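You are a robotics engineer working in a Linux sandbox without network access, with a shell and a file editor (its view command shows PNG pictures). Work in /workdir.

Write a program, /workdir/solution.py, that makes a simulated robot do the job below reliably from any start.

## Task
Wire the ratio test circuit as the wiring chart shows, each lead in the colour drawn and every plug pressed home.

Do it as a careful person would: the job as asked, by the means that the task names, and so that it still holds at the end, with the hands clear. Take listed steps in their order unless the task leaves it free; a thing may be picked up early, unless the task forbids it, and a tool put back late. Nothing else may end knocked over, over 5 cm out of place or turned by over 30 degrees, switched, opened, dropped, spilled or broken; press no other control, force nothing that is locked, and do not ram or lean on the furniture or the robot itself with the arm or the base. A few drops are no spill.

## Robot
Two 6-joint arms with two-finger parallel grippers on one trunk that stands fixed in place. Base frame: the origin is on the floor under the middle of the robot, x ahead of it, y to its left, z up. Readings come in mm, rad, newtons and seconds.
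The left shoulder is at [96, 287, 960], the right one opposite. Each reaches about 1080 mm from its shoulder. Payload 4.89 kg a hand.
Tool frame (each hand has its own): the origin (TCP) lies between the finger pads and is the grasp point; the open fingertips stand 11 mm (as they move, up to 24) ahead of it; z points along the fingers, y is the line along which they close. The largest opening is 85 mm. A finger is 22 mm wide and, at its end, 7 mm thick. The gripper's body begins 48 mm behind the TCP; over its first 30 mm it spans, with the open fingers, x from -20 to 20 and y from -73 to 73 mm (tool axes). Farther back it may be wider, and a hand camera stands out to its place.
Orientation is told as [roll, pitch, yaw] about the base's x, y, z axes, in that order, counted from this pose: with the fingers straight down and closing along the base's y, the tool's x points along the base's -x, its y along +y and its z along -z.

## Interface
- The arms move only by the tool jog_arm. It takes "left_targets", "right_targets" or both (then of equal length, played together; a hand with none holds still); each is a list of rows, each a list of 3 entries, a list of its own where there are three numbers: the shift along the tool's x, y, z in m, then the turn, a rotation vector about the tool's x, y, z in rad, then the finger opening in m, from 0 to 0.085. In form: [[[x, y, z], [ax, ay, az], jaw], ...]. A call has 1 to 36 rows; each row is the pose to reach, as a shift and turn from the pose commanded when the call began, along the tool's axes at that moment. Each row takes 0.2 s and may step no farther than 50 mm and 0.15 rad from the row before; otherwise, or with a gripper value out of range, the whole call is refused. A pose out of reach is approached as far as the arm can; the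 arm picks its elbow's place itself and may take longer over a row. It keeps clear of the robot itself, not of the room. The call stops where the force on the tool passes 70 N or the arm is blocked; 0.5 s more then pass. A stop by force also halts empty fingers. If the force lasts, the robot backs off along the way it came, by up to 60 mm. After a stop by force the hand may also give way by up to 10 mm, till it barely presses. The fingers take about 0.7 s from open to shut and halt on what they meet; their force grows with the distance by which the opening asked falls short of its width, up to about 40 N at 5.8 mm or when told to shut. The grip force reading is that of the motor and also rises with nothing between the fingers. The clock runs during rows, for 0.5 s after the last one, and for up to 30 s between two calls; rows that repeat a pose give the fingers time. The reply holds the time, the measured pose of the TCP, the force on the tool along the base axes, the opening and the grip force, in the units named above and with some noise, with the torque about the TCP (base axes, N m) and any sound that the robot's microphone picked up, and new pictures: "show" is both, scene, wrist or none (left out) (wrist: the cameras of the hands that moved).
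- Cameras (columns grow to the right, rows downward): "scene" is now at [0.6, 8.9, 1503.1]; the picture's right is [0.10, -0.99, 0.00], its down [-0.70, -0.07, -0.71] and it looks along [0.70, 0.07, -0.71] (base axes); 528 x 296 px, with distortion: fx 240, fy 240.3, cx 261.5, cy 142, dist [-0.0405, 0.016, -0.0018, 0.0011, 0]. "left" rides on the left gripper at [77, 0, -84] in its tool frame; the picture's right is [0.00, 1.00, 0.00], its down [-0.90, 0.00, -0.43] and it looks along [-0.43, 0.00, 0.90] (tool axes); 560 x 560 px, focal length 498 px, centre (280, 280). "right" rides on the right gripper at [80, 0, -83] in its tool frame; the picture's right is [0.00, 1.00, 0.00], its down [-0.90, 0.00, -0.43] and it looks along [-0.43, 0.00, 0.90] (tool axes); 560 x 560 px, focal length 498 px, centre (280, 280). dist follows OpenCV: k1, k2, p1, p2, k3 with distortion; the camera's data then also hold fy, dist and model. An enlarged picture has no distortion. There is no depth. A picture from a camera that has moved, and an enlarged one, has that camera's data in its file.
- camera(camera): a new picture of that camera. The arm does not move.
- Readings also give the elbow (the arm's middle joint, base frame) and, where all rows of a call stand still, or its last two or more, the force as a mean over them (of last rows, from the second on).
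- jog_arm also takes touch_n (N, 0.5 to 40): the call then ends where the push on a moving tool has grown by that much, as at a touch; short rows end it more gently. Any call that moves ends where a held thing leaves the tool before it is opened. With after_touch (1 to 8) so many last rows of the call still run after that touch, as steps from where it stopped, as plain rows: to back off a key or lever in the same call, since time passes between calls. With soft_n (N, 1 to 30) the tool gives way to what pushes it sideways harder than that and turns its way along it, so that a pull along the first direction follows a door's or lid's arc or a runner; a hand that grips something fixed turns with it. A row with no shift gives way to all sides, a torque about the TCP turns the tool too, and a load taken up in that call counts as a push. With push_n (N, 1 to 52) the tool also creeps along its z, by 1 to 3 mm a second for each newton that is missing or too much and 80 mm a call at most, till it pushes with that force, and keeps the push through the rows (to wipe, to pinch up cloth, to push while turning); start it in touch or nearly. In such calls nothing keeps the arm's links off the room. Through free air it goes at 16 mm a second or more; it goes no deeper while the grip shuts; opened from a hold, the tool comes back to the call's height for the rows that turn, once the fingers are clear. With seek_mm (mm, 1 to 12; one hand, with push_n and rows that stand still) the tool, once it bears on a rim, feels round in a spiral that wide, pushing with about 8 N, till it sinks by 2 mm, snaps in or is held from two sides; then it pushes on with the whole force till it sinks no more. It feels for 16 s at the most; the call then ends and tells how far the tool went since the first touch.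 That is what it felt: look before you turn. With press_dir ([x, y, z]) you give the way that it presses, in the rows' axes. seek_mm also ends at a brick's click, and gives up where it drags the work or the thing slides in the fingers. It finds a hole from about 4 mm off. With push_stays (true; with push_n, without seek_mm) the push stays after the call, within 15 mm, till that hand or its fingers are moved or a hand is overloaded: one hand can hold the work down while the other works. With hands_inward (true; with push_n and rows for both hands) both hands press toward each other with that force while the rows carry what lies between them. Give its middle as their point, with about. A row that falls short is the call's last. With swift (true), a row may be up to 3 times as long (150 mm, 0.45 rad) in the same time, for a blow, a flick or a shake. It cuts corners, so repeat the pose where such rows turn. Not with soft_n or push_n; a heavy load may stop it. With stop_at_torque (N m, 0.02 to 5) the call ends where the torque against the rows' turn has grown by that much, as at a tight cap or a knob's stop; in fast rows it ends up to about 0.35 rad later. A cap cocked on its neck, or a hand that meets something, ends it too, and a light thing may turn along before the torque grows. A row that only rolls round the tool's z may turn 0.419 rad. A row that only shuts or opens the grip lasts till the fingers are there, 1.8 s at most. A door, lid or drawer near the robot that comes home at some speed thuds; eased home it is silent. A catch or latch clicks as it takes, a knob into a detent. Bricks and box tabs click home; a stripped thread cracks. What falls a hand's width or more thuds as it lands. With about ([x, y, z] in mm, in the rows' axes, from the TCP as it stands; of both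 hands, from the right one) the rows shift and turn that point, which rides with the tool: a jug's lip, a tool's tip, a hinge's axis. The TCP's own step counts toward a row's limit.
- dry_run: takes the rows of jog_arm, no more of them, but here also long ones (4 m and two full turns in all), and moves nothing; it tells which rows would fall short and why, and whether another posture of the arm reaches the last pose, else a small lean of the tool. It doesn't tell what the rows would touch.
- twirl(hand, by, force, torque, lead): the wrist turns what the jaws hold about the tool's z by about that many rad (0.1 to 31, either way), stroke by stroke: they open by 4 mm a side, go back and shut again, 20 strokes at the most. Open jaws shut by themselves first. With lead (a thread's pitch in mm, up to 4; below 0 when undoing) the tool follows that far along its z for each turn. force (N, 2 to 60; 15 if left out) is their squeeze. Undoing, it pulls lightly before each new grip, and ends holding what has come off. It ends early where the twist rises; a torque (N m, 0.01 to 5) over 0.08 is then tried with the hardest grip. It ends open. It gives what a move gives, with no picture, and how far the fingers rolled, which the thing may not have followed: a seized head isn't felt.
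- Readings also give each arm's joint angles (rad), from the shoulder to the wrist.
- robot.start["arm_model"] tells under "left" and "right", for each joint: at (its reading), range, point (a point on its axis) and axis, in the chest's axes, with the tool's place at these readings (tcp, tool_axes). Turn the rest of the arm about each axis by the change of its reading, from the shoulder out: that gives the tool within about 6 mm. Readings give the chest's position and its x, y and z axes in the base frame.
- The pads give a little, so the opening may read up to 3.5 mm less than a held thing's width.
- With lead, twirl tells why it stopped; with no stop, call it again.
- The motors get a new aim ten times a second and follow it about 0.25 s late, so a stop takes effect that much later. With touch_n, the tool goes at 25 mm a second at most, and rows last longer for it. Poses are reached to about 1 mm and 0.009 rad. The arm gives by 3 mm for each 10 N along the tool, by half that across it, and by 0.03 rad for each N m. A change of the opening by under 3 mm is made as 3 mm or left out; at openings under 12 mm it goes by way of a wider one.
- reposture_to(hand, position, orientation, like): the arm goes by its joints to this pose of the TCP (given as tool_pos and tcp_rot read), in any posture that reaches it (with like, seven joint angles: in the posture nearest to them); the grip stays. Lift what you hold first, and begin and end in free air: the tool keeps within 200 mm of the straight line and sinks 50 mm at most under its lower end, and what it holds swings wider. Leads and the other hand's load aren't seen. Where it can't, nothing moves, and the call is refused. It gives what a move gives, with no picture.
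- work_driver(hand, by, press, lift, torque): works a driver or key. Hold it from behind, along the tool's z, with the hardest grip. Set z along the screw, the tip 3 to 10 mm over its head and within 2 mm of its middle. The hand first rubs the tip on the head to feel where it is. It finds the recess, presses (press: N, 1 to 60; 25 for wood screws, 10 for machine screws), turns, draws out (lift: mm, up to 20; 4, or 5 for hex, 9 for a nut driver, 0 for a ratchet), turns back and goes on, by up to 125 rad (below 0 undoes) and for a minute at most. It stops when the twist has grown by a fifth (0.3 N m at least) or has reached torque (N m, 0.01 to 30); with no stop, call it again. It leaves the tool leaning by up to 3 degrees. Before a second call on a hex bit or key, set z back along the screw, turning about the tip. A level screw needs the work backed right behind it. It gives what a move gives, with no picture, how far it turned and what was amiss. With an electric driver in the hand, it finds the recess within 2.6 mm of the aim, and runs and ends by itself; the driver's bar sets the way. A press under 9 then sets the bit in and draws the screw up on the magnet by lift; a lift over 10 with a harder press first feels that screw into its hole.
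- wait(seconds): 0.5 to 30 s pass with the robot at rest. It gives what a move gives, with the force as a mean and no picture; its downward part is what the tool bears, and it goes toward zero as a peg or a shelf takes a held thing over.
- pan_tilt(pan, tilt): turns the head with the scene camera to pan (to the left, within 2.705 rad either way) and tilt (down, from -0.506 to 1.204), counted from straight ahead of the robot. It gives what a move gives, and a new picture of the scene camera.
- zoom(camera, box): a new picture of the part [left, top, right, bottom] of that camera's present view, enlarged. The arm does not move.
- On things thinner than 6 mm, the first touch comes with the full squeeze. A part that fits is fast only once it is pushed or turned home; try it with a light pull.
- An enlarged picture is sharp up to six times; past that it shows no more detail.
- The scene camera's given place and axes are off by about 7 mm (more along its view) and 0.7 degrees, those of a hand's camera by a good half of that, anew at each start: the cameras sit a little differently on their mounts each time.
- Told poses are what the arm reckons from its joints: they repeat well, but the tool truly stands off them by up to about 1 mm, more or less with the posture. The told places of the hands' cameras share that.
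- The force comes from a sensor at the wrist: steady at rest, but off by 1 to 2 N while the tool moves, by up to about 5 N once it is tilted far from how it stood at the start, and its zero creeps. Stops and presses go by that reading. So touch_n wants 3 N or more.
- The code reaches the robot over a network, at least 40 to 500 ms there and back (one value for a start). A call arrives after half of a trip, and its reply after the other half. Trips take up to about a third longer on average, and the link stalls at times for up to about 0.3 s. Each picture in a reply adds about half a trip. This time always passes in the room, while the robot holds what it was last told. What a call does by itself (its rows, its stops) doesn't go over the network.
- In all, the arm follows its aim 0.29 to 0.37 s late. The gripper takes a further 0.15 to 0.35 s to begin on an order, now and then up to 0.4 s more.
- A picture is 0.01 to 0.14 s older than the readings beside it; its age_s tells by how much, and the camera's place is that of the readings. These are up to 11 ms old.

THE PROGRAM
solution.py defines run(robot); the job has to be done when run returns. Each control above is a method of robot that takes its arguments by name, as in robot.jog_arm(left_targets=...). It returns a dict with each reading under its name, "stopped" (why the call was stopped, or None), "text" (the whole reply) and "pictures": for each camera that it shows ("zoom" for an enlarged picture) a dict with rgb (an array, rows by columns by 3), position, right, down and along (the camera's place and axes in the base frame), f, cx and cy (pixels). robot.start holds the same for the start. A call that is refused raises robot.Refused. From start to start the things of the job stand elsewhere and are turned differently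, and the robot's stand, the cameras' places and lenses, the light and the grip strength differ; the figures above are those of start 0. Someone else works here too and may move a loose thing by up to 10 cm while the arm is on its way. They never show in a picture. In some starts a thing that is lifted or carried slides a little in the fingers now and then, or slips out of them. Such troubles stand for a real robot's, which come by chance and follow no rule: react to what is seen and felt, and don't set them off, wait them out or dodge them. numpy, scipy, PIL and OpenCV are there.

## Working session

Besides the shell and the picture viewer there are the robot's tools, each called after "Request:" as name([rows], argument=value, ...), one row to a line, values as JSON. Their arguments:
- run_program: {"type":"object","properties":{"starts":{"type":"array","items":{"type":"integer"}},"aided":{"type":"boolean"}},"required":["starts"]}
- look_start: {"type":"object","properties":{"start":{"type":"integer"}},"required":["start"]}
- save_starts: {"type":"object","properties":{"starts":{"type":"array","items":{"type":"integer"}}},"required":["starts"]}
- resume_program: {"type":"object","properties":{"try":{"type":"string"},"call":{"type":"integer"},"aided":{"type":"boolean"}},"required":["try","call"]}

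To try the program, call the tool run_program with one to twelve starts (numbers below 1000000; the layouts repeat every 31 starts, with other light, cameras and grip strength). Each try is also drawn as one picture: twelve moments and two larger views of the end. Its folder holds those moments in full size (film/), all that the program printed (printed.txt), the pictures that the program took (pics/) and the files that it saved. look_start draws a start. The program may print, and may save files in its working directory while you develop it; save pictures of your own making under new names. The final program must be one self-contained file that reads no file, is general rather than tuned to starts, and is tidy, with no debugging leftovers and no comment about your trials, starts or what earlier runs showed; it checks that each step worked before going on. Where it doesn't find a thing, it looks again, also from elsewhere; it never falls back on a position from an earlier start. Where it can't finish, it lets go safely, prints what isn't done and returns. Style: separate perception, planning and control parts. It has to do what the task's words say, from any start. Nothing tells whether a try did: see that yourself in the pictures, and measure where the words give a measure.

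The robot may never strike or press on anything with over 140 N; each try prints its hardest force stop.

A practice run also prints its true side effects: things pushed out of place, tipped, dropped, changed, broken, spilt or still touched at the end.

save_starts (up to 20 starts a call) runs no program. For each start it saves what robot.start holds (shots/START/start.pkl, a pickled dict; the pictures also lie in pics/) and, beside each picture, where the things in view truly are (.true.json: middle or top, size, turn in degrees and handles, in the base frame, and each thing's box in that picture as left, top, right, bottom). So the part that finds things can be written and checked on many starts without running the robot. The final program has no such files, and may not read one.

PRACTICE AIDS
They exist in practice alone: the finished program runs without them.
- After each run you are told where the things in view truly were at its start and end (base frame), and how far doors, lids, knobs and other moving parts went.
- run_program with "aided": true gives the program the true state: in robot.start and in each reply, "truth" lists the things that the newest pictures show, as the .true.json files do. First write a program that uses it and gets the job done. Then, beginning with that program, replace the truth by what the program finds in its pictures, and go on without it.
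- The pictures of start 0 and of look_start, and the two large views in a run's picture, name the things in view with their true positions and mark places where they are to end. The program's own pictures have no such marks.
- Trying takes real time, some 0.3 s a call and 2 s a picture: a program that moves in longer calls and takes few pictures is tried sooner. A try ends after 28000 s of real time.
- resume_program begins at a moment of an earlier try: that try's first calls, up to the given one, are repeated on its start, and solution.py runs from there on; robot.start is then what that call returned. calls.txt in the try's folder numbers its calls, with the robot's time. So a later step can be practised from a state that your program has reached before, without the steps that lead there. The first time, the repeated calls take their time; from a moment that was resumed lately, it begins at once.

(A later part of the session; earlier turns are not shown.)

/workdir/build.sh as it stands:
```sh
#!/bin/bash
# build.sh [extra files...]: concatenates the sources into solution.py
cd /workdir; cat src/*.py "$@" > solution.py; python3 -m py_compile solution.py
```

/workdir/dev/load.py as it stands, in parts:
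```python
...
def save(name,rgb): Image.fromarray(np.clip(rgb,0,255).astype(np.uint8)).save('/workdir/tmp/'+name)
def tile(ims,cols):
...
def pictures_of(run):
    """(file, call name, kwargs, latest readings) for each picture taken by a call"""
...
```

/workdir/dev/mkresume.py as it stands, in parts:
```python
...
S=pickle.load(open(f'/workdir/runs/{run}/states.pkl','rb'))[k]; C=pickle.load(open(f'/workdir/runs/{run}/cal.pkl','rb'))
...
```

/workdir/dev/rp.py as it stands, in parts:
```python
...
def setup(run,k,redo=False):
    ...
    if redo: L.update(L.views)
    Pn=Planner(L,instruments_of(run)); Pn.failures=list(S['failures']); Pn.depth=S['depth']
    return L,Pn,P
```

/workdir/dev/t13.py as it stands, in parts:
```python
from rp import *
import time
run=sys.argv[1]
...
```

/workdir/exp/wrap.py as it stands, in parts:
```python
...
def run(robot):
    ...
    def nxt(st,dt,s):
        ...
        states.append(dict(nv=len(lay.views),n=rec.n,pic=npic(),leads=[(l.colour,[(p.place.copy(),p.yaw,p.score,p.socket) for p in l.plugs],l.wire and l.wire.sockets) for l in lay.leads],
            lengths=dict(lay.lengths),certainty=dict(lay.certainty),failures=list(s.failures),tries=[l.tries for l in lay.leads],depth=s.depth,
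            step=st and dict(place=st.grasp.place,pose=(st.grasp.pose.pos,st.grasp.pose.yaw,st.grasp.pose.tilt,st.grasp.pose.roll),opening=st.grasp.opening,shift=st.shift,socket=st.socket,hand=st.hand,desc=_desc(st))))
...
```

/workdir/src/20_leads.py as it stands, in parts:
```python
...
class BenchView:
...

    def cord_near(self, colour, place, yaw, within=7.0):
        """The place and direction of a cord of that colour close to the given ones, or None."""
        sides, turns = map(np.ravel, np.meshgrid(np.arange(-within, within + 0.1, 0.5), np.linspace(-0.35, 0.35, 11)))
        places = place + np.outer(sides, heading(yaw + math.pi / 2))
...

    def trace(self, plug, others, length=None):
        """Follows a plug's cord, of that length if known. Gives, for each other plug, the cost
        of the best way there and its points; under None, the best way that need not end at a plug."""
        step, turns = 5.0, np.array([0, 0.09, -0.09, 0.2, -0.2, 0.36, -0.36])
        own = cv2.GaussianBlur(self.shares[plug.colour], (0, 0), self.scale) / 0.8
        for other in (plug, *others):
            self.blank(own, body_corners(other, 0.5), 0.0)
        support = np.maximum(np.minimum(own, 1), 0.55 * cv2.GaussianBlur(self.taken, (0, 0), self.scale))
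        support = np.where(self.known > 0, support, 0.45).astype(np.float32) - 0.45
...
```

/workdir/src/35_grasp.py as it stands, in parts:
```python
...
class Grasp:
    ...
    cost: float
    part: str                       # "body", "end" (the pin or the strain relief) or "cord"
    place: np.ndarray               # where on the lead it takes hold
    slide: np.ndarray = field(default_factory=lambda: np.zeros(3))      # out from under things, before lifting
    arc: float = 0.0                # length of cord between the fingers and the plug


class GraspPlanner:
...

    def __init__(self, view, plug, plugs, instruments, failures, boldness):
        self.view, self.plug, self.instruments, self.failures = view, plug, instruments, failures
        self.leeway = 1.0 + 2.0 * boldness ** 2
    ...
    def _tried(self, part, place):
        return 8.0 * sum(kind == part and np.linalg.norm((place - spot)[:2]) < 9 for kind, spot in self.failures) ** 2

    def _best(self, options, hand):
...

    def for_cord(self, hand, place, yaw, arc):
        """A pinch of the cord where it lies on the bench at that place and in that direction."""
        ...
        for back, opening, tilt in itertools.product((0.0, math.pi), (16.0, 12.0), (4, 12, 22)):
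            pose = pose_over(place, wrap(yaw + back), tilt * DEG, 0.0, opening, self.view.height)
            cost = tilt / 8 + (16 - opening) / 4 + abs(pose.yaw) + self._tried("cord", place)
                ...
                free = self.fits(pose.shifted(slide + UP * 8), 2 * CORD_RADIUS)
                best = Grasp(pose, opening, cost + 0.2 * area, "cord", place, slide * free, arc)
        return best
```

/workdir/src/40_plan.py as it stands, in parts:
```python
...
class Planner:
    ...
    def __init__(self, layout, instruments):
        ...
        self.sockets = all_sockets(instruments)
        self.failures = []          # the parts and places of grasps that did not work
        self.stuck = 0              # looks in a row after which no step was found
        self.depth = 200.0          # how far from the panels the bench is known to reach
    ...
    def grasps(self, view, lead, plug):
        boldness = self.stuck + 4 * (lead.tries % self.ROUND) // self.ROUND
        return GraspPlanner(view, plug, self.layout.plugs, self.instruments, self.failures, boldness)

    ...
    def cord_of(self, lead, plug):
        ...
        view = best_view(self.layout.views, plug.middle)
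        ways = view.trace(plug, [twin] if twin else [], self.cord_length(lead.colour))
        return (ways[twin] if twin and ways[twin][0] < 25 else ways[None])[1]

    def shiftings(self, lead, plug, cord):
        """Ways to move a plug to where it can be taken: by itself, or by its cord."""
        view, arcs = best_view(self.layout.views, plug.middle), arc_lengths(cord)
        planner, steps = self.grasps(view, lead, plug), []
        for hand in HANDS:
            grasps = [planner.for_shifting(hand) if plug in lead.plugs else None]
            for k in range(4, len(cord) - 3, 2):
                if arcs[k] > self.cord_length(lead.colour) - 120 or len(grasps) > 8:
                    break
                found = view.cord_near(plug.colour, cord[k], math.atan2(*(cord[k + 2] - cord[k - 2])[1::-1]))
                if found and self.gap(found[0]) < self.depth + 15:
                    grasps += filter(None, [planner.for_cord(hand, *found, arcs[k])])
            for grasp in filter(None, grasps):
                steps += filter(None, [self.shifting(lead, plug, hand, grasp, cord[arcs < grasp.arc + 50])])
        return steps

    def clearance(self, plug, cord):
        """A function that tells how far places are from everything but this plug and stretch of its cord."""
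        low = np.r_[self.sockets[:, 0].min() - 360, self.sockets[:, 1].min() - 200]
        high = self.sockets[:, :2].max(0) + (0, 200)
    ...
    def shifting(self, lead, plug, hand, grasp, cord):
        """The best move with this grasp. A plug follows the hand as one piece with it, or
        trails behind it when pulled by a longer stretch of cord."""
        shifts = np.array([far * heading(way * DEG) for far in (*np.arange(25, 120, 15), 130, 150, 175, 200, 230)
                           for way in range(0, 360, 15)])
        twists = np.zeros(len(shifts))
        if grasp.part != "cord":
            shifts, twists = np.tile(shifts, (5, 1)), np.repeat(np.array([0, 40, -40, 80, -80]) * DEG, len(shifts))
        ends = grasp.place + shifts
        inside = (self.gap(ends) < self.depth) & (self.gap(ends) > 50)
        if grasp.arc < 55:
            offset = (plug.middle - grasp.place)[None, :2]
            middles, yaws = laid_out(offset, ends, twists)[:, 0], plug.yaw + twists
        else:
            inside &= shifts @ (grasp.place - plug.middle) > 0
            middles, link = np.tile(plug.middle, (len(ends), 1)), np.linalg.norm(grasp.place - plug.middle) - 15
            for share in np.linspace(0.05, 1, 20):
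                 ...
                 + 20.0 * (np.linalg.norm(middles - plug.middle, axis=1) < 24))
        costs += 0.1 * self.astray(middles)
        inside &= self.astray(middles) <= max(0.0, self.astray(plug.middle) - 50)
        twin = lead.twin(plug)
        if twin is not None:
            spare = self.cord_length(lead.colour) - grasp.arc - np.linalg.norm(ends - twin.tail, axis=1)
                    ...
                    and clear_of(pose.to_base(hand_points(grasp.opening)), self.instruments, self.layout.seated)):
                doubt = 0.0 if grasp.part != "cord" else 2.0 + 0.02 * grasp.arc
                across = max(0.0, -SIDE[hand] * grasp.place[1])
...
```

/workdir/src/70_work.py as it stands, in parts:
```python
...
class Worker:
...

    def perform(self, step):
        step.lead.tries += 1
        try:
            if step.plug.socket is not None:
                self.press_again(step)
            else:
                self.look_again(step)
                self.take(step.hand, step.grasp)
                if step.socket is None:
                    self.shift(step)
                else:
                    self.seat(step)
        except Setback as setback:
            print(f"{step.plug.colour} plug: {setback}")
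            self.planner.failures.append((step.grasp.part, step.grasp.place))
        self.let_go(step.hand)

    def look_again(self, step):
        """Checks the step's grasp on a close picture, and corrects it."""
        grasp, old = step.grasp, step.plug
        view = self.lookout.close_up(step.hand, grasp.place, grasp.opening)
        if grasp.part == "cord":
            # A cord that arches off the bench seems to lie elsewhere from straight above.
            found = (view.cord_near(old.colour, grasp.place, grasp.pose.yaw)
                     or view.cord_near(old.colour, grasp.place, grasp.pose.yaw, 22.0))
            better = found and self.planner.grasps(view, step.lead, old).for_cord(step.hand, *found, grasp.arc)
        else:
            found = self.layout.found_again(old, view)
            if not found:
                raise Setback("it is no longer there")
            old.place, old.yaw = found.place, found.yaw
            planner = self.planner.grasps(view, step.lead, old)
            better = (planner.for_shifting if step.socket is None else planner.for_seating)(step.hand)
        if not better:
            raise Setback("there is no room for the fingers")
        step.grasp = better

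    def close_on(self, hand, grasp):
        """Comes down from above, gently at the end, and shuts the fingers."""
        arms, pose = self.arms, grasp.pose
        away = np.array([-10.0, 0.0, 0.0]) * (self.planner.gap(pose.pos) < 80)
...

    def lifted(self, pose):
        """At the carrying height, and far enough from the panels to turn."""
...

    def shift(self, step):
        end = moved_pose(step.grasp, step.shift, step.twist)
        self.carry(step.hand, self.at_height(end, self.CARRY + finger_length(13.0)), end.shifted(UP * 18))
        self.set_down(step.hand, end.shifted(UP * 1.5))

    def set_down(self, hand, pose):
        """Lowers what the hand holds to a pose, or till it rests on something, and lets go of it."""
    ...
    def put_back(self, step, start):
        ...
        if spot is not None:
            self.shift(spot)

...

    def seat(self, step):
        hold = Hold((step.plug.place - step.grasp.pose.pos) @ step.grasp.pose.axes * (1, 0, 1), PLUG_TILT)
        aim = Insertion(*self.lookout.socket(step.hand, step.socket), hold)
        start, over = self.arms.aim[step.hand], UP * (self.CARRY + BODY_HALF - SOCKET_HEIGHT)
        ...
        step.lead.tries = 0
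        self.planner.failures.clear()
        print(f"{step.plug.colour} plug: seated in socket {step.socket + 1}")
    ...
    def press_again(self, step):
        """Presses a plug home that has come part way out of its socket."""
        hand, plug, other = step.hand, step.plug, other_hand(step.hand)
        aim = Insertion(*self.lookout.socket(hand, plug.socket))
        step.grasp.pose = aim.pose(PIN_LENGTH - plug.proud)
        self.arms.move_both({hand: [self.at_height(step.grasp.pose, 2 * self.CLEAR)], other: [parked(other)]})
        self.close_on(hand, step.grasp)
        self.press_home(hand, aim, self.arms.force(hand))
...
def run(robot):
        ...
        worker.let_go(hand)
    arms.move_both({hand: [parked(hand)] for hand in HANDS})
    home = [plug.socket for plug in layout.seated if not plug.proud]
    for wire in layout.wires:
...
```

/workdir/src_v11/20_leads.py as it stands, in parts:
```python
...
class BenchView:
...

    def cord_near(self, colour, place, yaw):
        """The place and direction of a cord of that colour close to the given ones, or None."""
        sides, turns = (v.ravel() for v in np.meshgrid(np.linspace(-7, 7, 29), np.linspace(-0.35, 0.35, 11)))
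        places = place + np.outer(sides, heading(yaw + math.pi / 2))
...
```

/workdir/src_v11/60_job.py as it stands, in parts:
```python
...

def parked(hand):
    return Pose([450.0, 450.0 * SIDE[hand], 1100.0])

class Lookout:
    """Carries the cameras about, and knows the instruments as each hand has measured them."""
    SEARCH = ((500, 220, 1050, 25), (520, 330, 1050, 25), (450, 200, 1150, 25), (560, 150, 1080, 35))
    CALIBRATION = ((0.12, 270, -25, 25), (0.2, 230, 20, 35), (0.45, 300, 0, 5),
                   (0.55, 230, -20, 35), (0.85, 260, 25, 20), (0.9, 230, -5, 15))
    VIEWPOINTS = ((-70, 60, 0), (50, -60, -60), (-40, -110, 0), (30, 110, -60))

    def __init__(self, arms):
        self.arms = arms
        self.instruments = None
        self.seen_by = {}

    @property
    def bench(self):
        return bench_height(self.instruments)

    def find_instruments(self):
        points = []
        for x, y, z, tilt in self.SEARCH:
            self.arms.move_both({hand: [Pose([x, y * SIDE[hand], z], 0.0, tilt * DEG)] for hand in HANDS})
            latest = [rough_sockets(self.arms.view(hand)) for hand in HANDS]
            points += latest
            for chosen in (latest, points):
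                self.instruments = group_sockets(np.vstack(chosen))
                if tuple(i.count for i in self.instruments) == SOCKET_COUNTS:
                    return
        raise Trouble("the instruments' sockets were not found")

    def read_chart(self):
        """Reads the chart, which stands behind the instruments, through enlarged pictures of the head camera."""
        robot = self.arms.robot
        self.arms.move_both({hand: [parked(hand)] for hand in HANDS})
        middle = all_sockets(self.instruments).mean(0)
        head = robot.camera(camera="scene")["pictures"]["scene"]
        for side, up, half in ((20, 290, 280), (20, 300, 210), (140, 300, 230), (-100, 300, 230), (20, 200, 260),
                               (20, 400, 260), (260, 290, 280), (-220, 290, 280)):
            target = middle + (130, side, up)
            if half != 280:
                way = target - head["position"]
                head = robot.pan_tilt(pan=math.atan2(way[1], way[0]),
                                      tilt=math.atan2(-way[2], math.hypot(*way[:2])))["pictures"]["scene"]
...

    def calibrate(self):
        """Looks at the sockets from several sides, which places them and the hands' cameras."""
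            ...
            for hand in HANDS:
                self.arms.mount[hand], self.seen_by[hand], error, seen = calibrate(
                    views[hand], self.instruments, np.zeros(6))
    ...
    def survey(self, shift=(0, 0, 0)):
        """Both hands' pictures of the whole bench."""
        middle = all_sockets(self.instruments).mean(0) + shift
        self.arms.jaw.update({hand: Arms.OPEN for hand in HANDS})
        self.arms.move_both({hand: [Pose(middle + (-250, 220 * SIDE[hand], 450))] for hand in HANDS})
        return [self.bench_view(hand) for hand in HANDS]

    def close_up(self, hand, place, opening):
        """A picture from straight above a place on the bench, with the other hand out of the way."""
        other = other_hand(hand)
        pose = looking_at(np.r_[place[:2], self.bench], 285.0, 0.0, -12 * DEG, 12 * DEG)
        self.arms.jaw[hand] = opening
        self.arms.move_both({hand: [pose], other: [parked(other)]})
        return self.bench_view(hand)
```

View /workdir/tmp/v.png

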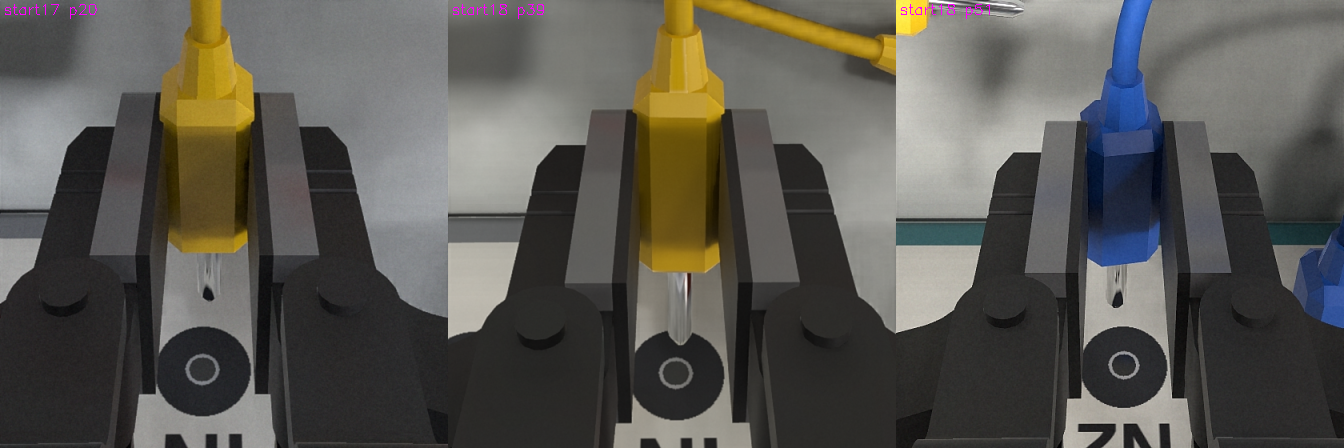

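```bash
cd /workdir && cp -r src src_v12 && python3 - <<'E'
def sub(p,a,b,n=1):
    s=open(p).read(); assert s.count(a)==n,(p,a,s.count(a)); open(p,'w').write(s.replace(a,b))
def between(p,a,b,new):
    s=open(p).read(); i=s.index(a); j=s.index(b,i); open(p,'w').write(s[:i]+new+s[j:])

# ---- reach
s=open('src/30_reach.py').read().rstrip('\n')
open('src/30_reach.py','w').write(s+'''


def within_reach(hand, pose):
    """The pose, drawn toward the arm's base if it is too far out."""
    way = unit((ARM_BASE[hand] - pose.pos) * (1, 1, 0))
    nearer = (pose.shifted(step * way) for step in range(0, 500, 10))
    return next((p for p in nearer if arm_posture(hand, p)[1] < ARM_STRETCH), pose)


''')

# ---- lookout
p='src/60_job.py'
between(p,'def parked(hand):','    def read_chart(self):','''class Lookout:
    """Carries the cameras about, and knows the instruments as each hand has measured them."""
    # Ahead, aside from the middle, half the hands' distance, height and tilt.
    SEARCH = ((500, 0, 220, 1050, 25), (520, 0, 330, 1050, 25), (450, 0, 200, 1150, 25), (560, 0, 150, 1080, 35),
              (480, 280, 220, 1080, 25), (480, -280, 220, 1080, 25), (400, 0, 260, 1200, 15), (600, 0, 260, 1120, 25))
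    # Distance from the sockets, yaw and tilt.
    CALIBRATION = ((270, -25, 25), (230, 20, 35), (300, 0, 5), (230, -20, 35), (260, 25, 20), (230, -5, 15))
    VIEWPOINTS = ((-70, 60, 0), (50, -60, -60), (-40, -110, 0), (30, 110, -60))

    def __init__(self, arms):
        self.arms = arms
        self.instruments = None
        self.seen_by = {}

    @property
    def bench(self):
        return bench_height(self.instruments)

    @property
    def middle(self):
        return all_sockets(self.instruments).mean(0)

    def parked(self, hand):
        return Pose([450.0, SIDE[hand] * max(450.0, SIDE[hand] * self.middle[1] + 350.0), 1100.0])

    def park(self):
        self.arms.move_both({hand: [self.parked(hand)] for hand in HANDS})

    def bring(self, hand, pose):
        """Moves one hand to a pose in free air, and the other out of its way."""
        other = other_hand(hand)
        self.arms.move_both({hand: [within_reach(hand, pose)], other: [self.parked(other)]})

    def find_instruments(self):
        """Searches with both hands' cameras, beginning where the head is looking."""
        head = self.arms.robot.start["pictures"]["scene"]
        middle = head["position"][1] + 1000.0 * head["along"][1]
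        points = []
        for x, aside, half, z, tilt in self.SEARCH:
            poses = {hand: Pose([x, middle + aside + half * SIDE[hand], z], 0.0, tilt * DEG) for hand in HANDS}
            self.arms.move_both({hand: [within_reach(hand, pose)] for hand, pose in poses.items()})
            latest = [rough_sockets(self.arms.view(hand)) for hand in HANDS]
            points += latest
            for chosen in (latest, points):
                self.instruments = group_sockets(np.vstack(chosen))
                if tuple(i.count for i in self.instruments) == SOCKET_COUNTS:
                    return
        raise Trouble("the instruments' sockets were not found")

''')
sub(p,'''        self.arms.move_both({hand: [parked(hand)] for hand in HANDS})
        middle = all_sockets(self.instruments).mean(0)
''','''        self.park()
''')
sub(p,'target = middle + (130, side, up)','target = self.middle + (130, side, up)')
between(p,'    def calibrate(self):','                self.arms.mount[hand], self.seen_by[hand]','''    def socket_views(self, hand, farther):
        """Pictures from several sides of the sockets that a hand reaches."""
        sockets = all_sockets(self.instruments)[::int(SIDE[hand])]
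        sockets = sockets[:max(6, sum(reaches(hand, seating_pose(place, 0.0)) for place in sockets))]
        right, left = sorted(sockets[[0, -1]], key=lambda place: place[1])
        shares = np.linspace(0.08, 0.92, max(len(self.CALIBRATION), round((left - right)[1] / 70)))
        views = []
        for share, (distance, yaw, tilt) in zip(shares, itertools.cycle(self.CALIBRATION)):
            self.bring(hand, looking_at(right + share * (left - right), distance + farther, yaw * DEG, tilt * DEG))
            views.append(self.arms.view(hand))
        return views

    def calibrate(self):
        """Places the sockets and the hands' cameras."""
        views = {hand: [] for hand in HANDS}
        counts = {}
        for farther in (0.0, 40.0):
            errors = []
            for hand in HANDS:
                views[hand] += self.socket_views(hand, farther)
''')
sub(p,'''        middle = all_sockets(self.instruments).mean(0) + shift
        self.arms.jaw.update({hand: Arms.OPEN for hand in HANDS})
        self.arms.move_both({hand: [Pose(middle + (-250, 220 * SIDE[hand], 450))] for hand in HANDS})
''','''        self.arms.jaw.update({hand: Arms.OPEN for hand in HANDS})
        self.arms.move_both({hand: [within_reach(hand, Pose(self.middle + shift + (-250, 220 * SIDE[hand], 450)))]
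                             for hand in HANDS})
''')
sub(p,'''        """A picture from straight above a place on the bench, with the other hand out of the way."""
        other = other_hand(hand)
        pose = looking_at(np.r_[place[:2], self.bench], 285.0, 0.0, -12 * DEG, 12 * DEG)
        self.arms.jaw[hand] = opening
        self.arms.move_both({hand: [pose], other: [parked(other)]})
''','''        """A picture from straight above a place on the bench."""
        self.arms.jaw[hand] = opening
        self.bring(hand, looking_at(np.r_[place[:2], self.bench], 285.0, 0.0, -12 * DEG, 12 * DEG))
''')

# ---- perception
p='src/20_leads.py'
sub(p,'def cord_near(self, colour, place, yaw, within=7.0):','def cord_near(self, colour, place, yaw):')
sub(p,'np.arange(-within, within + 0.1, 0.5)','np.linspace(-7, 7, 29)')
sub(p,'''    def trace(self, plug, others, length=None):
        """Follows a plug's cord, of that length if known. Gives, for each other plug, the cost
        of the best way there and its points; under None, the best way that need not end at a plug."""
''','''    def trace(self, plug, others, length=None, strangers=()):
        """Follows a plug's cord, of that length if known, and not into the cords of strangers. Gives, for each other
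        plug, the cost of the best way there and its points; under None, the best way that need not end at a plug."""
''')
sub(p,'''        for other in (plug, *others):
            self.blank(own, body_corners(other, 0.5), 0.0)
''','''        for other in (plug, *others, *strangers):
            self.blank(own, body_corners(other, 0.5), 0.0)
        for stranger in strangers:
            line = np.vstack([stranger.middle, self.trace(stranger, [], 50.0)[None][1]])
            cv2.polylines(own, [np.round(self.view.project(line)).astype(np.int32)], False, 0.0, round(7 * self.scale))
''')

# ---- grasps
p='src/35_grasp.py'
sub(p,'''    part: str                       # "body", "end" (the pin or the strain relief) or "cord"
''','''    part: str                       # "body", "end" (the pin or the strain relief), "cord", or "rake" (no hold)
''')
sub(p,'''    arc: float = 0.0                # length of cord between the fingers and the plug
''','''    arc: float = 0.0                # length of cord between the fingers and the plug
    course: float = 0.0             # the direction of the cord there
''')
sub(p,'instruments, failures, boldness):','instruments, attempts, boldness):')
sub(p,'self.view, self.plug, self.instruments, self.failures = view, plug, instruments, failures','self.view, self.plug, self.instruments, self.attempts = view, plug, instruments, attempts')
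sub(p,'''        return 8.0 * sum(kind == part and np.linalg.norm((place - spot)[:2]) < 9 for kind, spot in self.failures) ** 2
''','''        """What it costs to do again what has not helped before."""
        near = 15 if part in ("cord", "rake") else 9
        return 8.0 * sum(any(kind == part and np.linalg.norm((place - spot)[:2]) < near for kind, spot in attempt)
                         for attempt in self.attempts) ** 2
''')
sub(p,'''    def for_cord(self, hand, place, yaw, arc):''','''    def for_cord(self, hand, place, course, arc):''')
sub(p,'pose_over(place, wrap(yaw + back), tilt * DEG','pose_over(place, wrap(course + back), tilt * DEG')
sub(p,'''"cord", place, slide * free, arc)
        return best
''','''"cord", place, slide * free, arc, course)
        return best

    def for_raking(self, hand, place, course, arc):
        """Shut fingertips set down between the panel and that place on the lead, to draw it away from there."""
        if abs(math.sin(course)) < 0.6:
            return None
        seated = [other for other in self.others if other.socket is not None]
        for tilt, beyond in itertools.product((14, 22, 30), (19.0, 24.0, 30.0)):
            pose = pose_over(place + (beyond, 0, 0), 0.0, tilt * DEG, 0.0, 0.0, self.view.height)
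            area, points = self.clutter(pose, 0.0, 0.0), pose.to_base(hand_points(0.0))
            if (area < self.leeway * 10 and reaches(hand, pose)
                    and clear_of(points, self.instruments, [self.plug, *self.others])
                    and all(clear_of(points - (back, 0, 0), self.instruments, seated) for back in (15, 30, 45))):
                cost = 1.0 + tilt / 20 + 0.2 * area + self._tried("rake", place)
                return Grasp(pose, 0.0, cost, "rake", place, arc=arc, course=course)
        return None
''')

# ---- plan
p='src/40_plan.py'
sub(p,'''        self.failures = []          # the parts and places of grasps that did not work
''','''        self.attempts = []          # parts and places of the grasps since a plug was last seated
''')
sub(p,'self.instruments, self.failures, boldness)','self.instruments, self.attempts, boldness)')
sub(p,'''        ways = view.trace(plug, [twin] if twin else [], self.cord_length(lead.colour))
''','''        strangers = [other for other in self.layout.plugs if other.colour == lead.colour and other not in lead.plugs]
        ways = view.trace(plug, [twin] if twin else [], self.cord_length(lead.colour), strangers)
''')
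between(p,'    def shiftings(self, lead, plug, cord):','    def clearance(self','''    def shiftings(self, lead, plug, cord):
        """Ways to move a plug to where it can be taken: by itself, by its cord, or raked away from the panel."""
        view, arcs, seen = best_view(self.layout.views, plug.middle), arc_lengths(cord), plug in lead.plugs
        spots = []
        for k in range(4, len(cord) - 3, 2):
            found = view.cord_near(plug.colour, cord[k], math.atan2(*(cord[k + 2] - cord[k - 2])[1::-1]))
            if found and arcs[k] < self.cord_length(lead.colour) - 120 and self.gap(found[0]) < self.depth + 15:
                spots.append((*found, arcs[k]))
        on_plug = [(plug.point(along), plug.yaw, 0.0) for along in (-16.0, -28.0, -42.0) if seen]
        by_panel = [(place, course, arc) for place, course, arc in on_plug + spots if arc < 140 and self.gap(place) < 85]
        planner, steps = self.grasps(view, lead, plug), []
        for hand in HANDS:
            grasps = [planner.for_shifting(hand) if seen else None]
            grasps += itertools.islice(filter(None, (planner.for_cord(hand, *spot) for spot in spots)), 8)
            grasps += [planner.for_raking(hand, *spot) for spot in by_panel]
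            steps += [self.shifting(lead, plug, hand, grasp, cord[arcs < grasp.arc + 50]) for grasp in grasps if grasp]
        return list(filter(None, steps))

''')
sub(p,'''        """The best move with this grasp. A plug follows the hand as one piece with it, or
        trails behind it when pulled by a longer stretch of cord."""
        shifts = np.array([far * heading(way * DEG) for far in (*np.arange(25, 120, 15), 130, 150, 175, 200, 230)
                           for way in range(0, 360, 15)])
        twists = np.zeros(len(shifts))
        if grasp.part != "cord":
''','''        """The best move with this grasp. A plug follows the hand as one piece with it, or
        trails behind it when raked by its cord or pulled by a longer stretch of it."""
        raking, firm = grasp.part == "rake", grasp.part in ("body", "end")
        shifts = np.array([far * heading(way * DEG) for far in (*np.arange(25, 120, 15), 130, 150, 175, 200, 230)
                           for way in ([180] if raking else range(0, 360, 15))])
        twists = np.zeros(len(shifts))
        if firm:
''')
sub(p,'        if grasp.arc < 55:\n','        if grasp.arc < (1 if raking else 55):\n')
sub(p,'            inside &= shifts @ (grasp.place - plug.middle) > 0\n','            inside &= raking | (shifts @ (grasp.place - plug.middle) > 0)\n')
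sub(p,'''        costs += 0.1 * self.astray(middles)
''','''        costs += 0.1 * self.astray(middles)
        if raking:
            costs += sum(0.2 * np.maximum(10 - clearance(ends - share * shifts), 0) for share in (0.25, 0.5, 0.75))
''')
sub(p,'doubt = 0.0 if grasp.part != "cord" else 2.0 + 0.02 * grasp.arc','doubt = 0.0 if firm else 2.0 + 0.02 * grasp.arc')

# ---- work
p='src/70_work.py'
between(p,'    def perform(self, step):','    def lifted(self','''    def perform(self, step):
        step.lead.tries += 1
        planned = step.grasp
        try:
            if step.plug.socket is not None:
                self.press_again(step)
            else:
                self.look_again(step)
                action = self.rake if step.grasp.part == "rake" else self.shift if step.socket is None else self.seat
                action(step)
        except Setback as setback:
            print(f"{step.plug.colour} plug: {setback}")
        if step.plug.socket is None:
            self.planner.attempts.append([(grasp.part, grasp.place) for grasp in (planned, step.grasp)])
        self.let_go(step.hand)

    def look_again(self, step):
        """Checks the step's grasp on a close picture, and corrects it."""
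        grasp, old = step.grasp, step.plug
        view = self.lookout.close_up(step.hand, grasp.place, grasp.opening)
        if grasp.part in ("cord", "rake"):
            found = view.cord_near(old.colour, grasp.place, grasp.course)
            if not found:
                raise Setback("its cord does not lie where it seemed to")
            planner = self.planner.grasps(view, step.lead, old)
            better = (planner.for_cord if grasp.part == "cord" else planner.for_raking)(step.hand, *found, grasp.arc)
        else:
            found = self.layout.found_again(old, view)
            if not found:
                raise Setback("it is no longer there")
            old.place, old.yaw = found.place, found.yaw
            planner = self.planner.grasps(view, step.lead, old)
            better = (planner.for_shifting if step.socket is None else planner.for_seating)(step.hand)
        if not better:
            raise Setback("there is no room for the fingers")
        step.grasp = better

    def come_down(self, hand, grasp):
        """Comes down from above, gently at the end. For a cord, the fingertips feel for the bench."""
        arms, pose = self.arms, grasp.pose
        away = np.array([-10.0, 0.0, 0.0]) * (self.planner.gap(pose.pos) < 80)
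        stopped = arms.move(hand, self.at_height(pose.shifted(away), self.CLEAR), pose.shifted(away + UP * 50),
                            jaw=grasp.opening, hold=1)
        stopped = stopped or arms.move(hand, pose.shifted(UP * 18), step=12, touch_n=6, hold=1)
        if stopped:
            raise Setback("something is in the hand's way")
        if grasp.part in ("cord", "rake"):
            arms.move(hand, pose.shifted(UP * 5), pose.shifted(UP * -2.5), step=2.5, touch_n=3, loaded=True)
            arms.move(hand, arms.pose(hand).shifted(UP * 0.4), hold=1, loaded=True)
        else:
            arms.move(hand, pose, step=4, touch_n=5, hold=1, loaded=True)
        if arms.pose(hand).pos[2] > pose.pos[2] + 2.5:
            raise Setback("the fingers did not get down beside it")

    def close_on(self, hand, grasp):
        self.come_down(hand, grasp)
        width = self.arms.grip(hand, 0.0)
        if not any(least < width < most for least, most in self.WIDTHS[grasp.part]):
            self.arms.grip(hand, grasp.opening)
            raise Setback(f"the fingers shut to {width:.1f} mm")

    def rake(self, step):
        """Draws a lead over the bench with the shut fingertips, and eases off it."""
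        arms, hand, way = self.arms, step.hand, unit(step.shift)
        self.come_down(hand, step.grasp)
        start = arms.aim[hand].shifted(UP * 0.6)
        stopped = arms.move(hand, start, start.shifted(step.shift + 6 * way), step=6, touch_n=6)
        arms.move(hand, arms.aim[hand].shifted(UP * 2 - min(6.0, (arms.aim[hand].pos - start.pos) @ way) * way), step=4)
        if stopped:
            raise Setback("it is caught on something")

    def take(self, hand, grasp):
        self.close_on(hand, grasp)
        pose = self.arms.aim[hand].shifted(UP * (8 if grasp.part == "cord" else 3))
        out = pose.shifted(grasp.slide)
        self.carry(hand, pose, out, out.shifted(UP * 15), self.lifted(out))

''')
sub(p,'''    def shift(self, step):
        end = moved_pose''','''    def shift(self, step):
        self.take(step.hand, step.grasp)
        self.lay_down(step)

    def lay_down(self, step):
        end = moved_pose''')
sub(p,'''            self.shift(spot)''','''            self.lay_down(spot)''')
sub(p,'''    def seat(self, step):
''','''    def seat(self, step):
        self.take(step.hand, step.grasp)
''')
sub(p,'self.planner.failures.clear()','self.planner.attempts.clear()')
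sub(p,'''        hand, plug, other = step.hand, step.plug, other_hand(step.hand)
''','''        hand, plug = step.hand, step.plug
''')
sub(p,'''        self.arms.move_both({hand: [self.at_height(step.grasp.pose, 2 * self.CLEAR)], other: [parked(other)]})
''','''        self.lookout.bring(hand, self.at_height(step.grasp.pose, 2 * self.CLEAR))
''')
sub(p,'''    arms.move_both({hand: [parked(hand)] for hand in HANDS})
    home''','''    lookout.park()
    home''')
sub('exp/wrap.py','failures=list(s.failures)','failures=list(s.attempts)')
sub('dev/rp.py',"Pn.failures=list(S['failures'])","Pn.attempts=[[f] if isinstance(f[0],str) else f for f in S['failures']]")
E
./build.sh; awk 'length>120{print FILENAME": "FNR": "length}' src/*.py; cat dev/mkresume.py; grep -n "parked\|failures" solution.py
```

```text
src/40_plan.py: 203: 121
"""mkresume.py RUN STEP: writes exp/resume.py, which starts from that step's state; prints the call to resume at"""
import pickle,base64,sys,zlib
run,k=sys.argv[1],int(sys.argv[2])
S=pickle.load(open(f'/workdir/runs/{run}/states.pkl','rb'))[k]; C=pickle.load(open(f'/workdir/runs/{run}/cal.pkl','rb'))
blob=base64.b64encode(zlib.compress(pickle.dumps((S,C),protocol=2))).decode()
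open('/workdir/exp/resume.py','w').write(f'''
import base64 as _b64, zlib as _zl, pickle as _pk0
_S,_C=_pk0.loads(_zl.decompress(_b64.b64decode("{blob}")))
_W=[Wire(c,k) for c,k in (('red',(0,4)),('blue',(1,5)),('blue',(2,6)),('black',(3,10)),('yellow',(7,11)),('red',(9,13)),('yellow',(12,14)),('green',(8,15)))]
def _cal(s):
    s.arms.mount=_C['mount']; s.seen_by={{h:[Instrument(*i) for i in _C['seen'][h]] for h in HANDS}}; s.instruments=[Instrument(*i) for i in _C['ins']]
Lookout.find_instruments=lambda s: None
Lookout.read_chart=lambda s: _W
Lookout.calibrate=_cal
_pi=Planner.__init__
def _pinit(s,L,ins):
    _pi(s,L,ins); s.depth=_S['depth']
    L.leads=[Lead(c,[Plug(c,pl.copy(),yaw,sc,so) for pl,yaw,sc,so in ps],next((x for x in _W if x.sockets==w),None)) for c,ps,w in _S['leads']]
    L.lengths=dict(_S['lengths']); L.certainty=dict(_S['certainty'])
Planner.__init__=_pinit
''')
print('call',S['n'])
1621:    def parked(self, hand):
1625:        self.arms.move_both({hand: [self.parked(hand)] for hand in HANDS})
1630:        self.arms.move_both({hand: [within_reach(hand, pose)], other: [self.parked(other)]})
```

```bash
cd /workdir && python3 - <<'E'
def sub(p,a,b,n=1):
    s=open(p).read(); assert s.count(a)==n,(p,a,s.count(a)); open(p,'w').write(s.replace(a,b))
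sub('src/40_plan.py','''        by_panel = [(place, course, arc) for place, course, arc in on_plug + spots if arc < 140 and self.gap(place) < 85]
''','''        by_panel = [(place, yaw, arc) for place, yaw, arc in on_plug + spots if arc < 140 and self.gap(place) < 85]
''')
E
./build.sh; cd dev; for a in "014_start16 3 13 14 17" "014_start13 1 7 16" "012_start11 11" "014_start15 16 17 18" "014_start12 15" "012_start9 13"; do echo $a; python3 t13.py $a | cut -c1-150; done
```

```text
014_start16 3 13 14 17
3 red@[ 740. -130.] right sock 13 cost 0.5 [body c0.0 x-18 arc0 o24 t10 r0 y108 z27 sl0] 2.1 0.6 {'red': 89, 'yellow': 90, 'green': 90, 'blue': 119, '
13 red@[832. 250.] left shift [-175.    0.] tw 0 cost 17.1 [rake c1.7 x-59 arc20 o0 t14 r0 y0 z26 sl0] 1.4 0.5 {'red': 90, 'yellow': 90, 'green': 90, 
14 red@[816. 259.] left shift [-175.    0.] tw 0 cost 16.2 [rake c1.7 x-28 arc0 o0 t14 r0 y0 z26 sl0] 1.3 0.6 {'red': 90, 'yellow': 90, 'green': 90, '
17 blue@[803. 131.] left shift [-115.    0.] tw 0 cost 15.2 [rake c1.8 x-66 arc30 o0 t14 r0 y0 z26 sl0] 1.1 0.5 {'red': 90, 'yellow': 90, 'green': 90,
014_start13 1 7 16
1 red@[827. 274.] left shift [-39.  39.] tw 0 cost 15.2 [body c4.4 x-16 arc0 o18 t0 r22 y-94 z29 sl0] 1.8 0.7 {'red': 121, 'yellow': 129, 'green': 90,
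7 red@[828. 275.] left shift [-55.   0.] tw 0 cost 15.5 [rake c2.5 x-60 arc20 o0 t30 r0 y0 z27 sl0] 1.8 0.7 {'red': 122, 'yellow': 90, 'green': 90, 'b
16 green@[739. -59.] right shift [-28. -48.] tw 0 cost 14.1 [cord c1.9 x-70 arc30 o16 t4 r0 y78 z25 sl32] 0.9 0.7 {'red': 90, 'yellow': 90, 'green': 9
012_start11 11
11 yellow@[838. 175.] left shift [-130.    0.] tw 0 cost 18.2 [rake c1.7 x-100 arc60 o0 t14 r0 y0 z26 sl0] 0.9 0.9 {'red': 90, 'yellow': 90, 'green': 
014_start15 16 17 18
16 blue@[840. 436.] left shift [-60.  60.] tw 0 cost 16.8 [cord c1.7 x-113 arc100 o16 t4 r0 y-67 z25 sl63] 1.1 0.6 {'red': 90, 'yellow': 90, 'green': 
17 blue@[795. 413.] left sock 5 cost 25.6 [body c1.9 x-18 arc0 o20 t10 r0 y-33 z27 sl14] 0.9 0.0 {'red': 90, 'yellow': 90, 'green': 90, 'blue': 90, 'b
18 blue@[794. 414.] left shift [  0. 100.] tw 0 cost 15.4 [cord c1.2 x-108 arc70 o16 t4 r0 y-42 z25 sl60] 0.7 0.5 {'red': 90, 'yellow': 90, 'green': 9
014_start12 15
15 green@[702. -70.] right shift [-39.  10.] tw 0 cost 12.0 [end c3.0 x13 arc0 o22 t0 r0 y79 z26 sl0] 0.4 0.8 {'red': 90, 'yellow': 90, 'green': 90, '
012_start9 13
13 red@[ 776. -196.] right shift [-87.  50.] tw 0 cost 13.5 [end c3.0 x13 arc0 o22 t0 r0 y-56 z24 sl0] 0.9 0.5 {'red': 90, 'yellow': 90, 'green': 90, 
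```

```bash
cd /workdir/dev && python3 t21.py 014_start16 3 | grep "833" | cut -c1-200; cat > t22.py <<'E'
from rp import *
run=sys.argv[1]; k=int(sys.argv[2]); col=sys.argv[3]; y=float(sys.argv[4])
L,Pn,P=setup(run,k)
lead,plug=min(((l,p) for l in L.leads if l.colour==col for p in l.loose),key=lambda lp:abs(lp[1].middle[1]-y))
cord=Pn.cord_of(lead,plug); print(cord[::4,:2].round().tolist())
view=best_view(L.views,plug.middle); G=Pn.grasps(view,lead,plug); arcs=arc_lengths(cord)
spots=[(plug.point(a),plug.yaw,0.) for a in (-16.,-28,-42)]
for k in range(4,28,2):
    f=view.cord_near(col,cord[k],math.atan2(*(cord[k + 2] - cord[k - 2])[1::-1]))
    if f: spots.append((*f,arcs[k]))
for s in spots:
    g=G.for_raking('left',*s)
    pose=pose_over(s[0]+(19,0,0),0,14*DEG,0,0.,view.height); pts=pose.to_base(hand_points(0.))
    print(s[0],round(s[1]/DEG),round(s[2]),'gap',round(float(Pn.gap(s[0]))),'area',round(G.clutter(pose,0.,0.)),clear_of(pts,Pn.instruments,[]),clear_of(pts,Pn.instruments,[plug]),g and (g.cost,g.pose.tilt/DEG),g and desc(Pn.shifting(lead,plug,'left',g,cord[arcs<g.arc+50]))[:60])
for s in sorted(Pn.shiftings(lead,plug,cord),key=lambda s:s.cost)[:5]: print(desc(s))
E
python3 t22.py 014_start16 3 red 250
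```

```text
   red [(array([833., 248.]), -93, np.float32(0.94))] regret 0.0 None
[[836.0, 272.0], [838.0, 292.0], [837.0, 312.0], [838.0, 331.0], [840.0, 351.0], [841.0, 371.0], [846.0, 391.0], [854.0, 409.0], [862.0, 427.0], [863.0, 447.0], [857.0, 466.0], [842.0, 479.0], [822.0, 481.0], [803.0, 484.0], [789.0, 498.0]]
[832.8  248.03 746.65] -93 0 gap 32 area 0 False False None None
[833.43 260.01 746.65] -93 0 gap 31 area 0 False False None None
[834.16 273.99 746.65] -93 0 gap 30 area 0 False False None None
[837.52 291.52 743.15] 88 20 gap 27 area 0 False False None None
[837.65 301.53 743.15] 92 30 gap 27 area 0 False False None None
[837.27 311.52 743.15] 88 40 gap 27 area 0 False False None None
[837.89 321.49 743.15] 84 50 gap 26 area 0 False False None None
[838.36 331.4  743.15] 87 60 gap 26 area 0 False False None None
[839.28 341.36 743.15] 84 70 gap 25 area 0 False False None None
[839.81 351.34 743.15] 87 80 gap 24 area 0 False False None None
[840.33 361.33 743.15] 87 90 gap 24 area 0 False False None None
[840.85 371.32 743.15] 84 100 gap 23 area 0 False False None None
[842.27 381.22 743.15] 80 110 gap 22 area 0 False False None None
[845.16 390.81 743.15] 69 120 gap 19 area 0 False False None None
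[849.4  399.88 743.15] 60 130 gap 15 area 1 False False None None
```

```bash
cd /workdir && python3 - <<'E'
def sub(p,a,b,n=1):
    s=open(p).read(); assert s.count(a)==n,(p,a,s.count(a)); open(p,'w').write(s.replace(a,b))
def between(p,a,b,new):
    s=open(p).read(); i=s.index(a); j=s.index(b,i); open(p,'w').write(s[:i]+new+s[j:])
between('src/35_grasp.py','        for tilt, beyond in itertools.product((14, 22, 30)','                return Grasp(pose, 0.0','''        for beyond, tilt in itertools.product((18.0, 23.0, 15.5, 28.0, 13.5), (14, 22, 30)):
            pose = pose_over(place + (beyond, 0, 0), 0.0, tilt * DEG, 0.0, 0.0, self.view.height)
            area, points = self.clutter(pose, 0.0, 0.0), pose.to_base(hand_points(0.0))
            if (area < self.leeway * 15 and reaches(hand, pose)
                    and clear_of(points, self.instruments, [self.plug, *self.others], 2.0)
                    and all(clear_of(points - (back, 0, 0), self.instruments, seated) for back in (15, 30, 45))):
                cost = 1.0 + tilt / 20 + 0.5 * max(0.0, 18 - beyond) + 0.1 * area + self._tried("rake", place)
''')
E
./build.sh; cd dev; python3 t22.py 014_start16 3 red 250 | tail -19 | cut -c1-170; python3 t13.py 014_start16 3 13 17 | cut -c1-120; python3 t13.py 014_start13 1 2| cut -c1-120
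```

```text
[833.43 260.01 746.65] -93 0 gap 31 area 0 False False None None
[834.16 273.99 746.65] -93 0 gap 30 area 0 False False None None
[837.52 291.52 743.15] 88 20 gap 27 area 0 False False (3.8382402688264845, 29.999999999999996) red@[833. 248.] left shift [-55.   0.] tw 0 cost 17.3 [rake 
[837.65 301.53 743.15] 92 30 gap 27 area 0 False False (3.8190647184848787, 29.999999999999996) red@[833. 248.] left shift [-70.   0.] tw 0 cost 17.4 [rake 
[837.27 311.52 743.15] 88 40 gap 27 area 0 False False (3.86719596683979, 29.999999999999996) red@[833. 248.] left shift [-85.   0.] tw 0 cost 18.8 [rake 
[837.89 321.49 743.15] 84 50 gap 26 area 0 False False (3.819989691674709, 29.999999999999996) red@[833. 248.] left shift [-85.   0.] tw 0 cost 18.5 [rake 
[838.36 331.4  743.15] 87 60 gap 26 area 0 False False (3.753126667253673, 29.999999999999996) red@[833. 248.] left shift [-85.   0.] tw 0 cost 22.1 [rake 
[839.28 341.36 743.15] 84 70 gap 25 area 0 False False (5.7037248611450195, 29.999999999999996) red@[833. 248.] left shift [-115.    0.] tw 0 cost 23.1 [rak
[839.81 351.34 743.15] 87 80 gap 24 area 0 False False (6.151675367355347, 29.999999999999996) red@[833. 248.] left shift [-130.    0.] tw 0 cost 22.9 [rak
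[840.33 361.33 743.15] 87 90 gap 24 area 0 False False (6.1186727523803714, 29.999999999999996) red@[833. 248.] left shift [-130.    0.] tw 0 cost 22.4 [rak
[840.85 371.32 743.15] 84 100 gap 23 area 0 False False None None
[842.27 381.22 743.15] 80 110 gap 22 area 0 False False None None
[845.16 390.81 743.15] 69 120 gap 19 area 0 False False None None
[849.4  399.88 743.15] 60 130 gap 15 area 1 False False None None
red@[833. 248.] left shift [-55.   0.] tw 0 cost 17.3 [rake c3.8 x-60 arc20 o0 t30 r0 y0 z27 sl0]
red@[833. 248.] left shift [-70.   0.] tw 0 cost 17.4 [rake c3.8 x-70 arc30 o0 t30 r0 y0 z27 sl0]
red@[833. 248.] left shift [-85.   0.] tw 0 cost 18.5 [rake c3.8 x-90 arc50 o0 t30 r0 y0 z27 sl0]
red@[833. 248.] left shift [-85.   0.] tw 0 cost 18.8 [rake c3.9 x-80 arc40 o0 t30 r0 y0 z27 sl0]
red@[833. 248.] left shift [-85.   0.] tw 0 cost 22.1 [rake c3.8 x-100 arc60 o0 t30 r0 y0 z27 sl0]
3 red@[833. 248.] left shift [-55.   0.] tw 0 cost 17.3 [rake c3.8 x-60 arc20 o0 t30 r0 y0 z27 sl0] 3.1 1.3 {'red': 89, 
13 red@[832. 250.] left shift [-175.    0.] tw 0 cost 17.1 [rake c1.7 x-59 arc20 o0 t14 r0 y0 z26 sl0] 2.1 0.9 {'red': 9
17 blue@[803. 131.] left shift [-115.    0.] tw 0 cost 15.3 [rake c1.8 x-66 arc30 o0 t14 r0 y0 z26 sl0] 1.7 0.9 {'red': 
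1 red@[827. 274.] left shift [-55.   0.] tw 0 cost 15.1 [rake c2.1 x-60 arc20 o0 t22 r0 y0 z27 sl0] 2.7 1.3 {'red': 121,
2 red@[827. 274.] left shift [-55.   0.] tw 0 cost 15.1 [rake c2.1 x-60 arc20 o0 t22 r0 y0 z27 sl0] 2.8 1.3 {'red': 121,
```

```bash
cd /workdir/dev; python3 t22.py 014_start16 13 red 250 | sed -n '1,7p' | cut -c1-170; cd ..; python3 dev/mkresume.py 014_start16 17 && ./build.sh exp/rec.py exp/resume.py exp/wrap.py && sed -n 345,350p runs/014_start16/calls.txt
```

```text
[[830.0, 274.0], [830.0, 294.0], [827.0, 314.0], [828.0, 334.0], [831.0, 354.0], [834.0, 373.0], [839.0, 393.0], [850.0, 409.0], [861.0, 426.0], [863.0, 445.0], [858.0, 4
[831.58 250.29 746.65] -82 0 gap 33 area 0 False False None None
[830.01 262.19 746.65] -82 0 gap 34 area 0 False False None None
[828.19 276.07 746.65] -82 0 gap 36 area 0 True False (2.1, 22.0) red@[832. 250.] left shift [-150.    0.] tw 0 cost 18.6 [rak
[829.61 293.85 743.15] 98 20 gap 35 area 0 True True (1.7, 14.0) red@[832. 250.] left shift [-175.    0.] tw 0 cost 17.1 [rak
[828.31 303.77 743.15] 96 30 gap 36 area 0 True True (1.7, 14.0) red@[832. 250.] left shift [-200.    0.] tw 0 cost 17.4 [rak
[827.95 313.73 743.15] 91 40 gap 36 area 0 True True (3.8287974268198015, 29.999999999999996) red@[832. 250.] left shift [-200.    0.] tw 0 cost 23.5 [rak
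call 349
345 868.0 s jog_arm
346 873.3 s jog_arm
347 876.7 s jog_arm
348 876.8 s camera
349 877.0 s camera
350 882.3 s jog_arm
```

Request:
resume_program(try="014_start16", call=347)

```text
start 16: the program ran to its end; ended at 1028 s after 65 calls; force stops 0; side effects: none; picture: runs/015_start16/film.png
truly, at the start (base frame, mm): red patch lead middle [821.0, 359.0, 743.0]; red test plug middle [834.0, 238.0, 746.0], turned 175.0 degrees; red test plug middle [790.0, 242.0, 746.0], turned 175.0 degrees; black patch lead middle [642.0, 283.0, 743.0]; black test plug middle [646.0, 110.0, 746.0], turned 166.0 degrees; black test plug middle [603.0, 120.0, 746.0], turned 166.0 degrees; red patch lead middle [755.0, -242.0, 743.0]; red test plug middle [696.0, -137.0, 746.0], turned 19.0 degrees; red test plug middle [737.0, -122.0, 746.0], turned 19.0 degrees; blue patch lead middle [809.0, 177.0, 744.0]; blue test plug middle [820.0, 71.0, 746.0], turned 171.0 degrees; blue test plug middle [776.0, 78.0, 746.0], turned 171.0 degrees; blue patch lead middle [706.0, 410.0, 743.0]; blue test plug middle [738.0, 293.0, 746.0], turned -175.0 degrees; blue test plug middle [694.0, 290.0, 746.0], turned -175.0 degrees; yellow patch lead middle [806.0, -153.0, 743.0]
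truly, at the end (base frame, mm): red patch lead middle [822.0, 387.0, 764.0]; red test plug middle [858.0, 260.0, 780.0], turned -90.0 degrees; red test plug middle [858.0, 470.0, 780.0], turned -90.0 degrees; black patch lead middle [726.0, 159.0, 755.0]; black test plug middle [858.0, 350.0, 780.0], turned -90.0 degrees; black test plug middle [858.0, -30.0, 780.0], turned -90.0 degrees; red patch lead middle [754.0, -43.0, 761.0]; red test plug middle [858.0, 60.0, 780.0], turned -90.0 degrees; red test plug middle [858.0, -150.0, 780.0], turned -90.0 degrees; blue patch lead middle [787.0, 284.0, 772.0]; blue test plug middle [857.0, 180.0, 780.0], turned -90.0 degrees; blue test plug middle [857.0, 390.0, 780.0], turned -90.0 degrees; blue patch lead middle [772.0, 328.0, 766.0]; blue test plug middle [858.0, 220.0, 780.0], turned -90.0 degrees; blue test plug middle [858.0, 430.0, 780.0], turned -90.0 degrees; yellow patch lead middle [756.0, -177.0, 762.0]
6 steps 3 remarks; ['blue plug: it is no longer there', 'blue plug: it is no longer there']
```

```bash
cd /workdir; ./lg.sh 015_start16 | cut -c1-170; cd dev; python3 - <<'E'
from top import *
run='015_start16'; S=states(run); P=pictures_of(run)
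ims=[top(run,k)[:,:400] for k in (0,1,4,5)]+[cv2.resize(pic(P[S[k]['pic']][0])['rgb'][:336],(400,240),interpolation=cv2.INTER_AREA) for k in (0,1,4,5)]
save('v.png',tile(ims,4))
E
```

```text
[3 p2] STEP 0 blue@[803. 130.] left shift [-115. 0.] tw 0 cost 15.3 [rake c1.8 x-66 arc30 o0 t14 y0 z26] 0.9s try 0 n 15 16 {}
[16 p5] STEP 1 blue@[694. 169.] left sock 6 cost 9.5 [body c0.0 x-18 o24 t10 y-141 z27] 0.0s try 1 n 15 16 {}
[18 p6] >> blue plug: it is no longer there
[21 p8] STEP 2 blue@[694. 170.] left shift [25. 0.] tw 40 cost 11.7 [body c2.0 x-30 o22 t0 y-141 z25] 0.9s try 2 n 15 16 {}
[23 p9] >> blue plug: it is no longer there
[26 p11] STEP 3 blue@[694. 170.] left shift [40. 0.] tw 40 cost 12.0 [body c2.0 x-2 o22 t0 y-141 z25] 0.6s try 3 n 15 16 {}
[28 p12] >> blue plug: it is no longer there
[31 p14] STEP 4 blue@[693. 169.] left shift [ 48. -28.] tw 40 cost 13.4 [end c3.0 x13 o22 t0 y-141 z25] 1.0s try 4 n 15 16 {}
[37 p15] grip 0.0 -> 4.0
[45 p17] STEP 5 blue@[736. 150.] left sock 6 cost 5.0 [body c0.0 x-18 o24 t10 y-128 z27] 0.0s try 5 n 15 16 {}
[60 p19] >> blue IN 7
[65 p21] END
```

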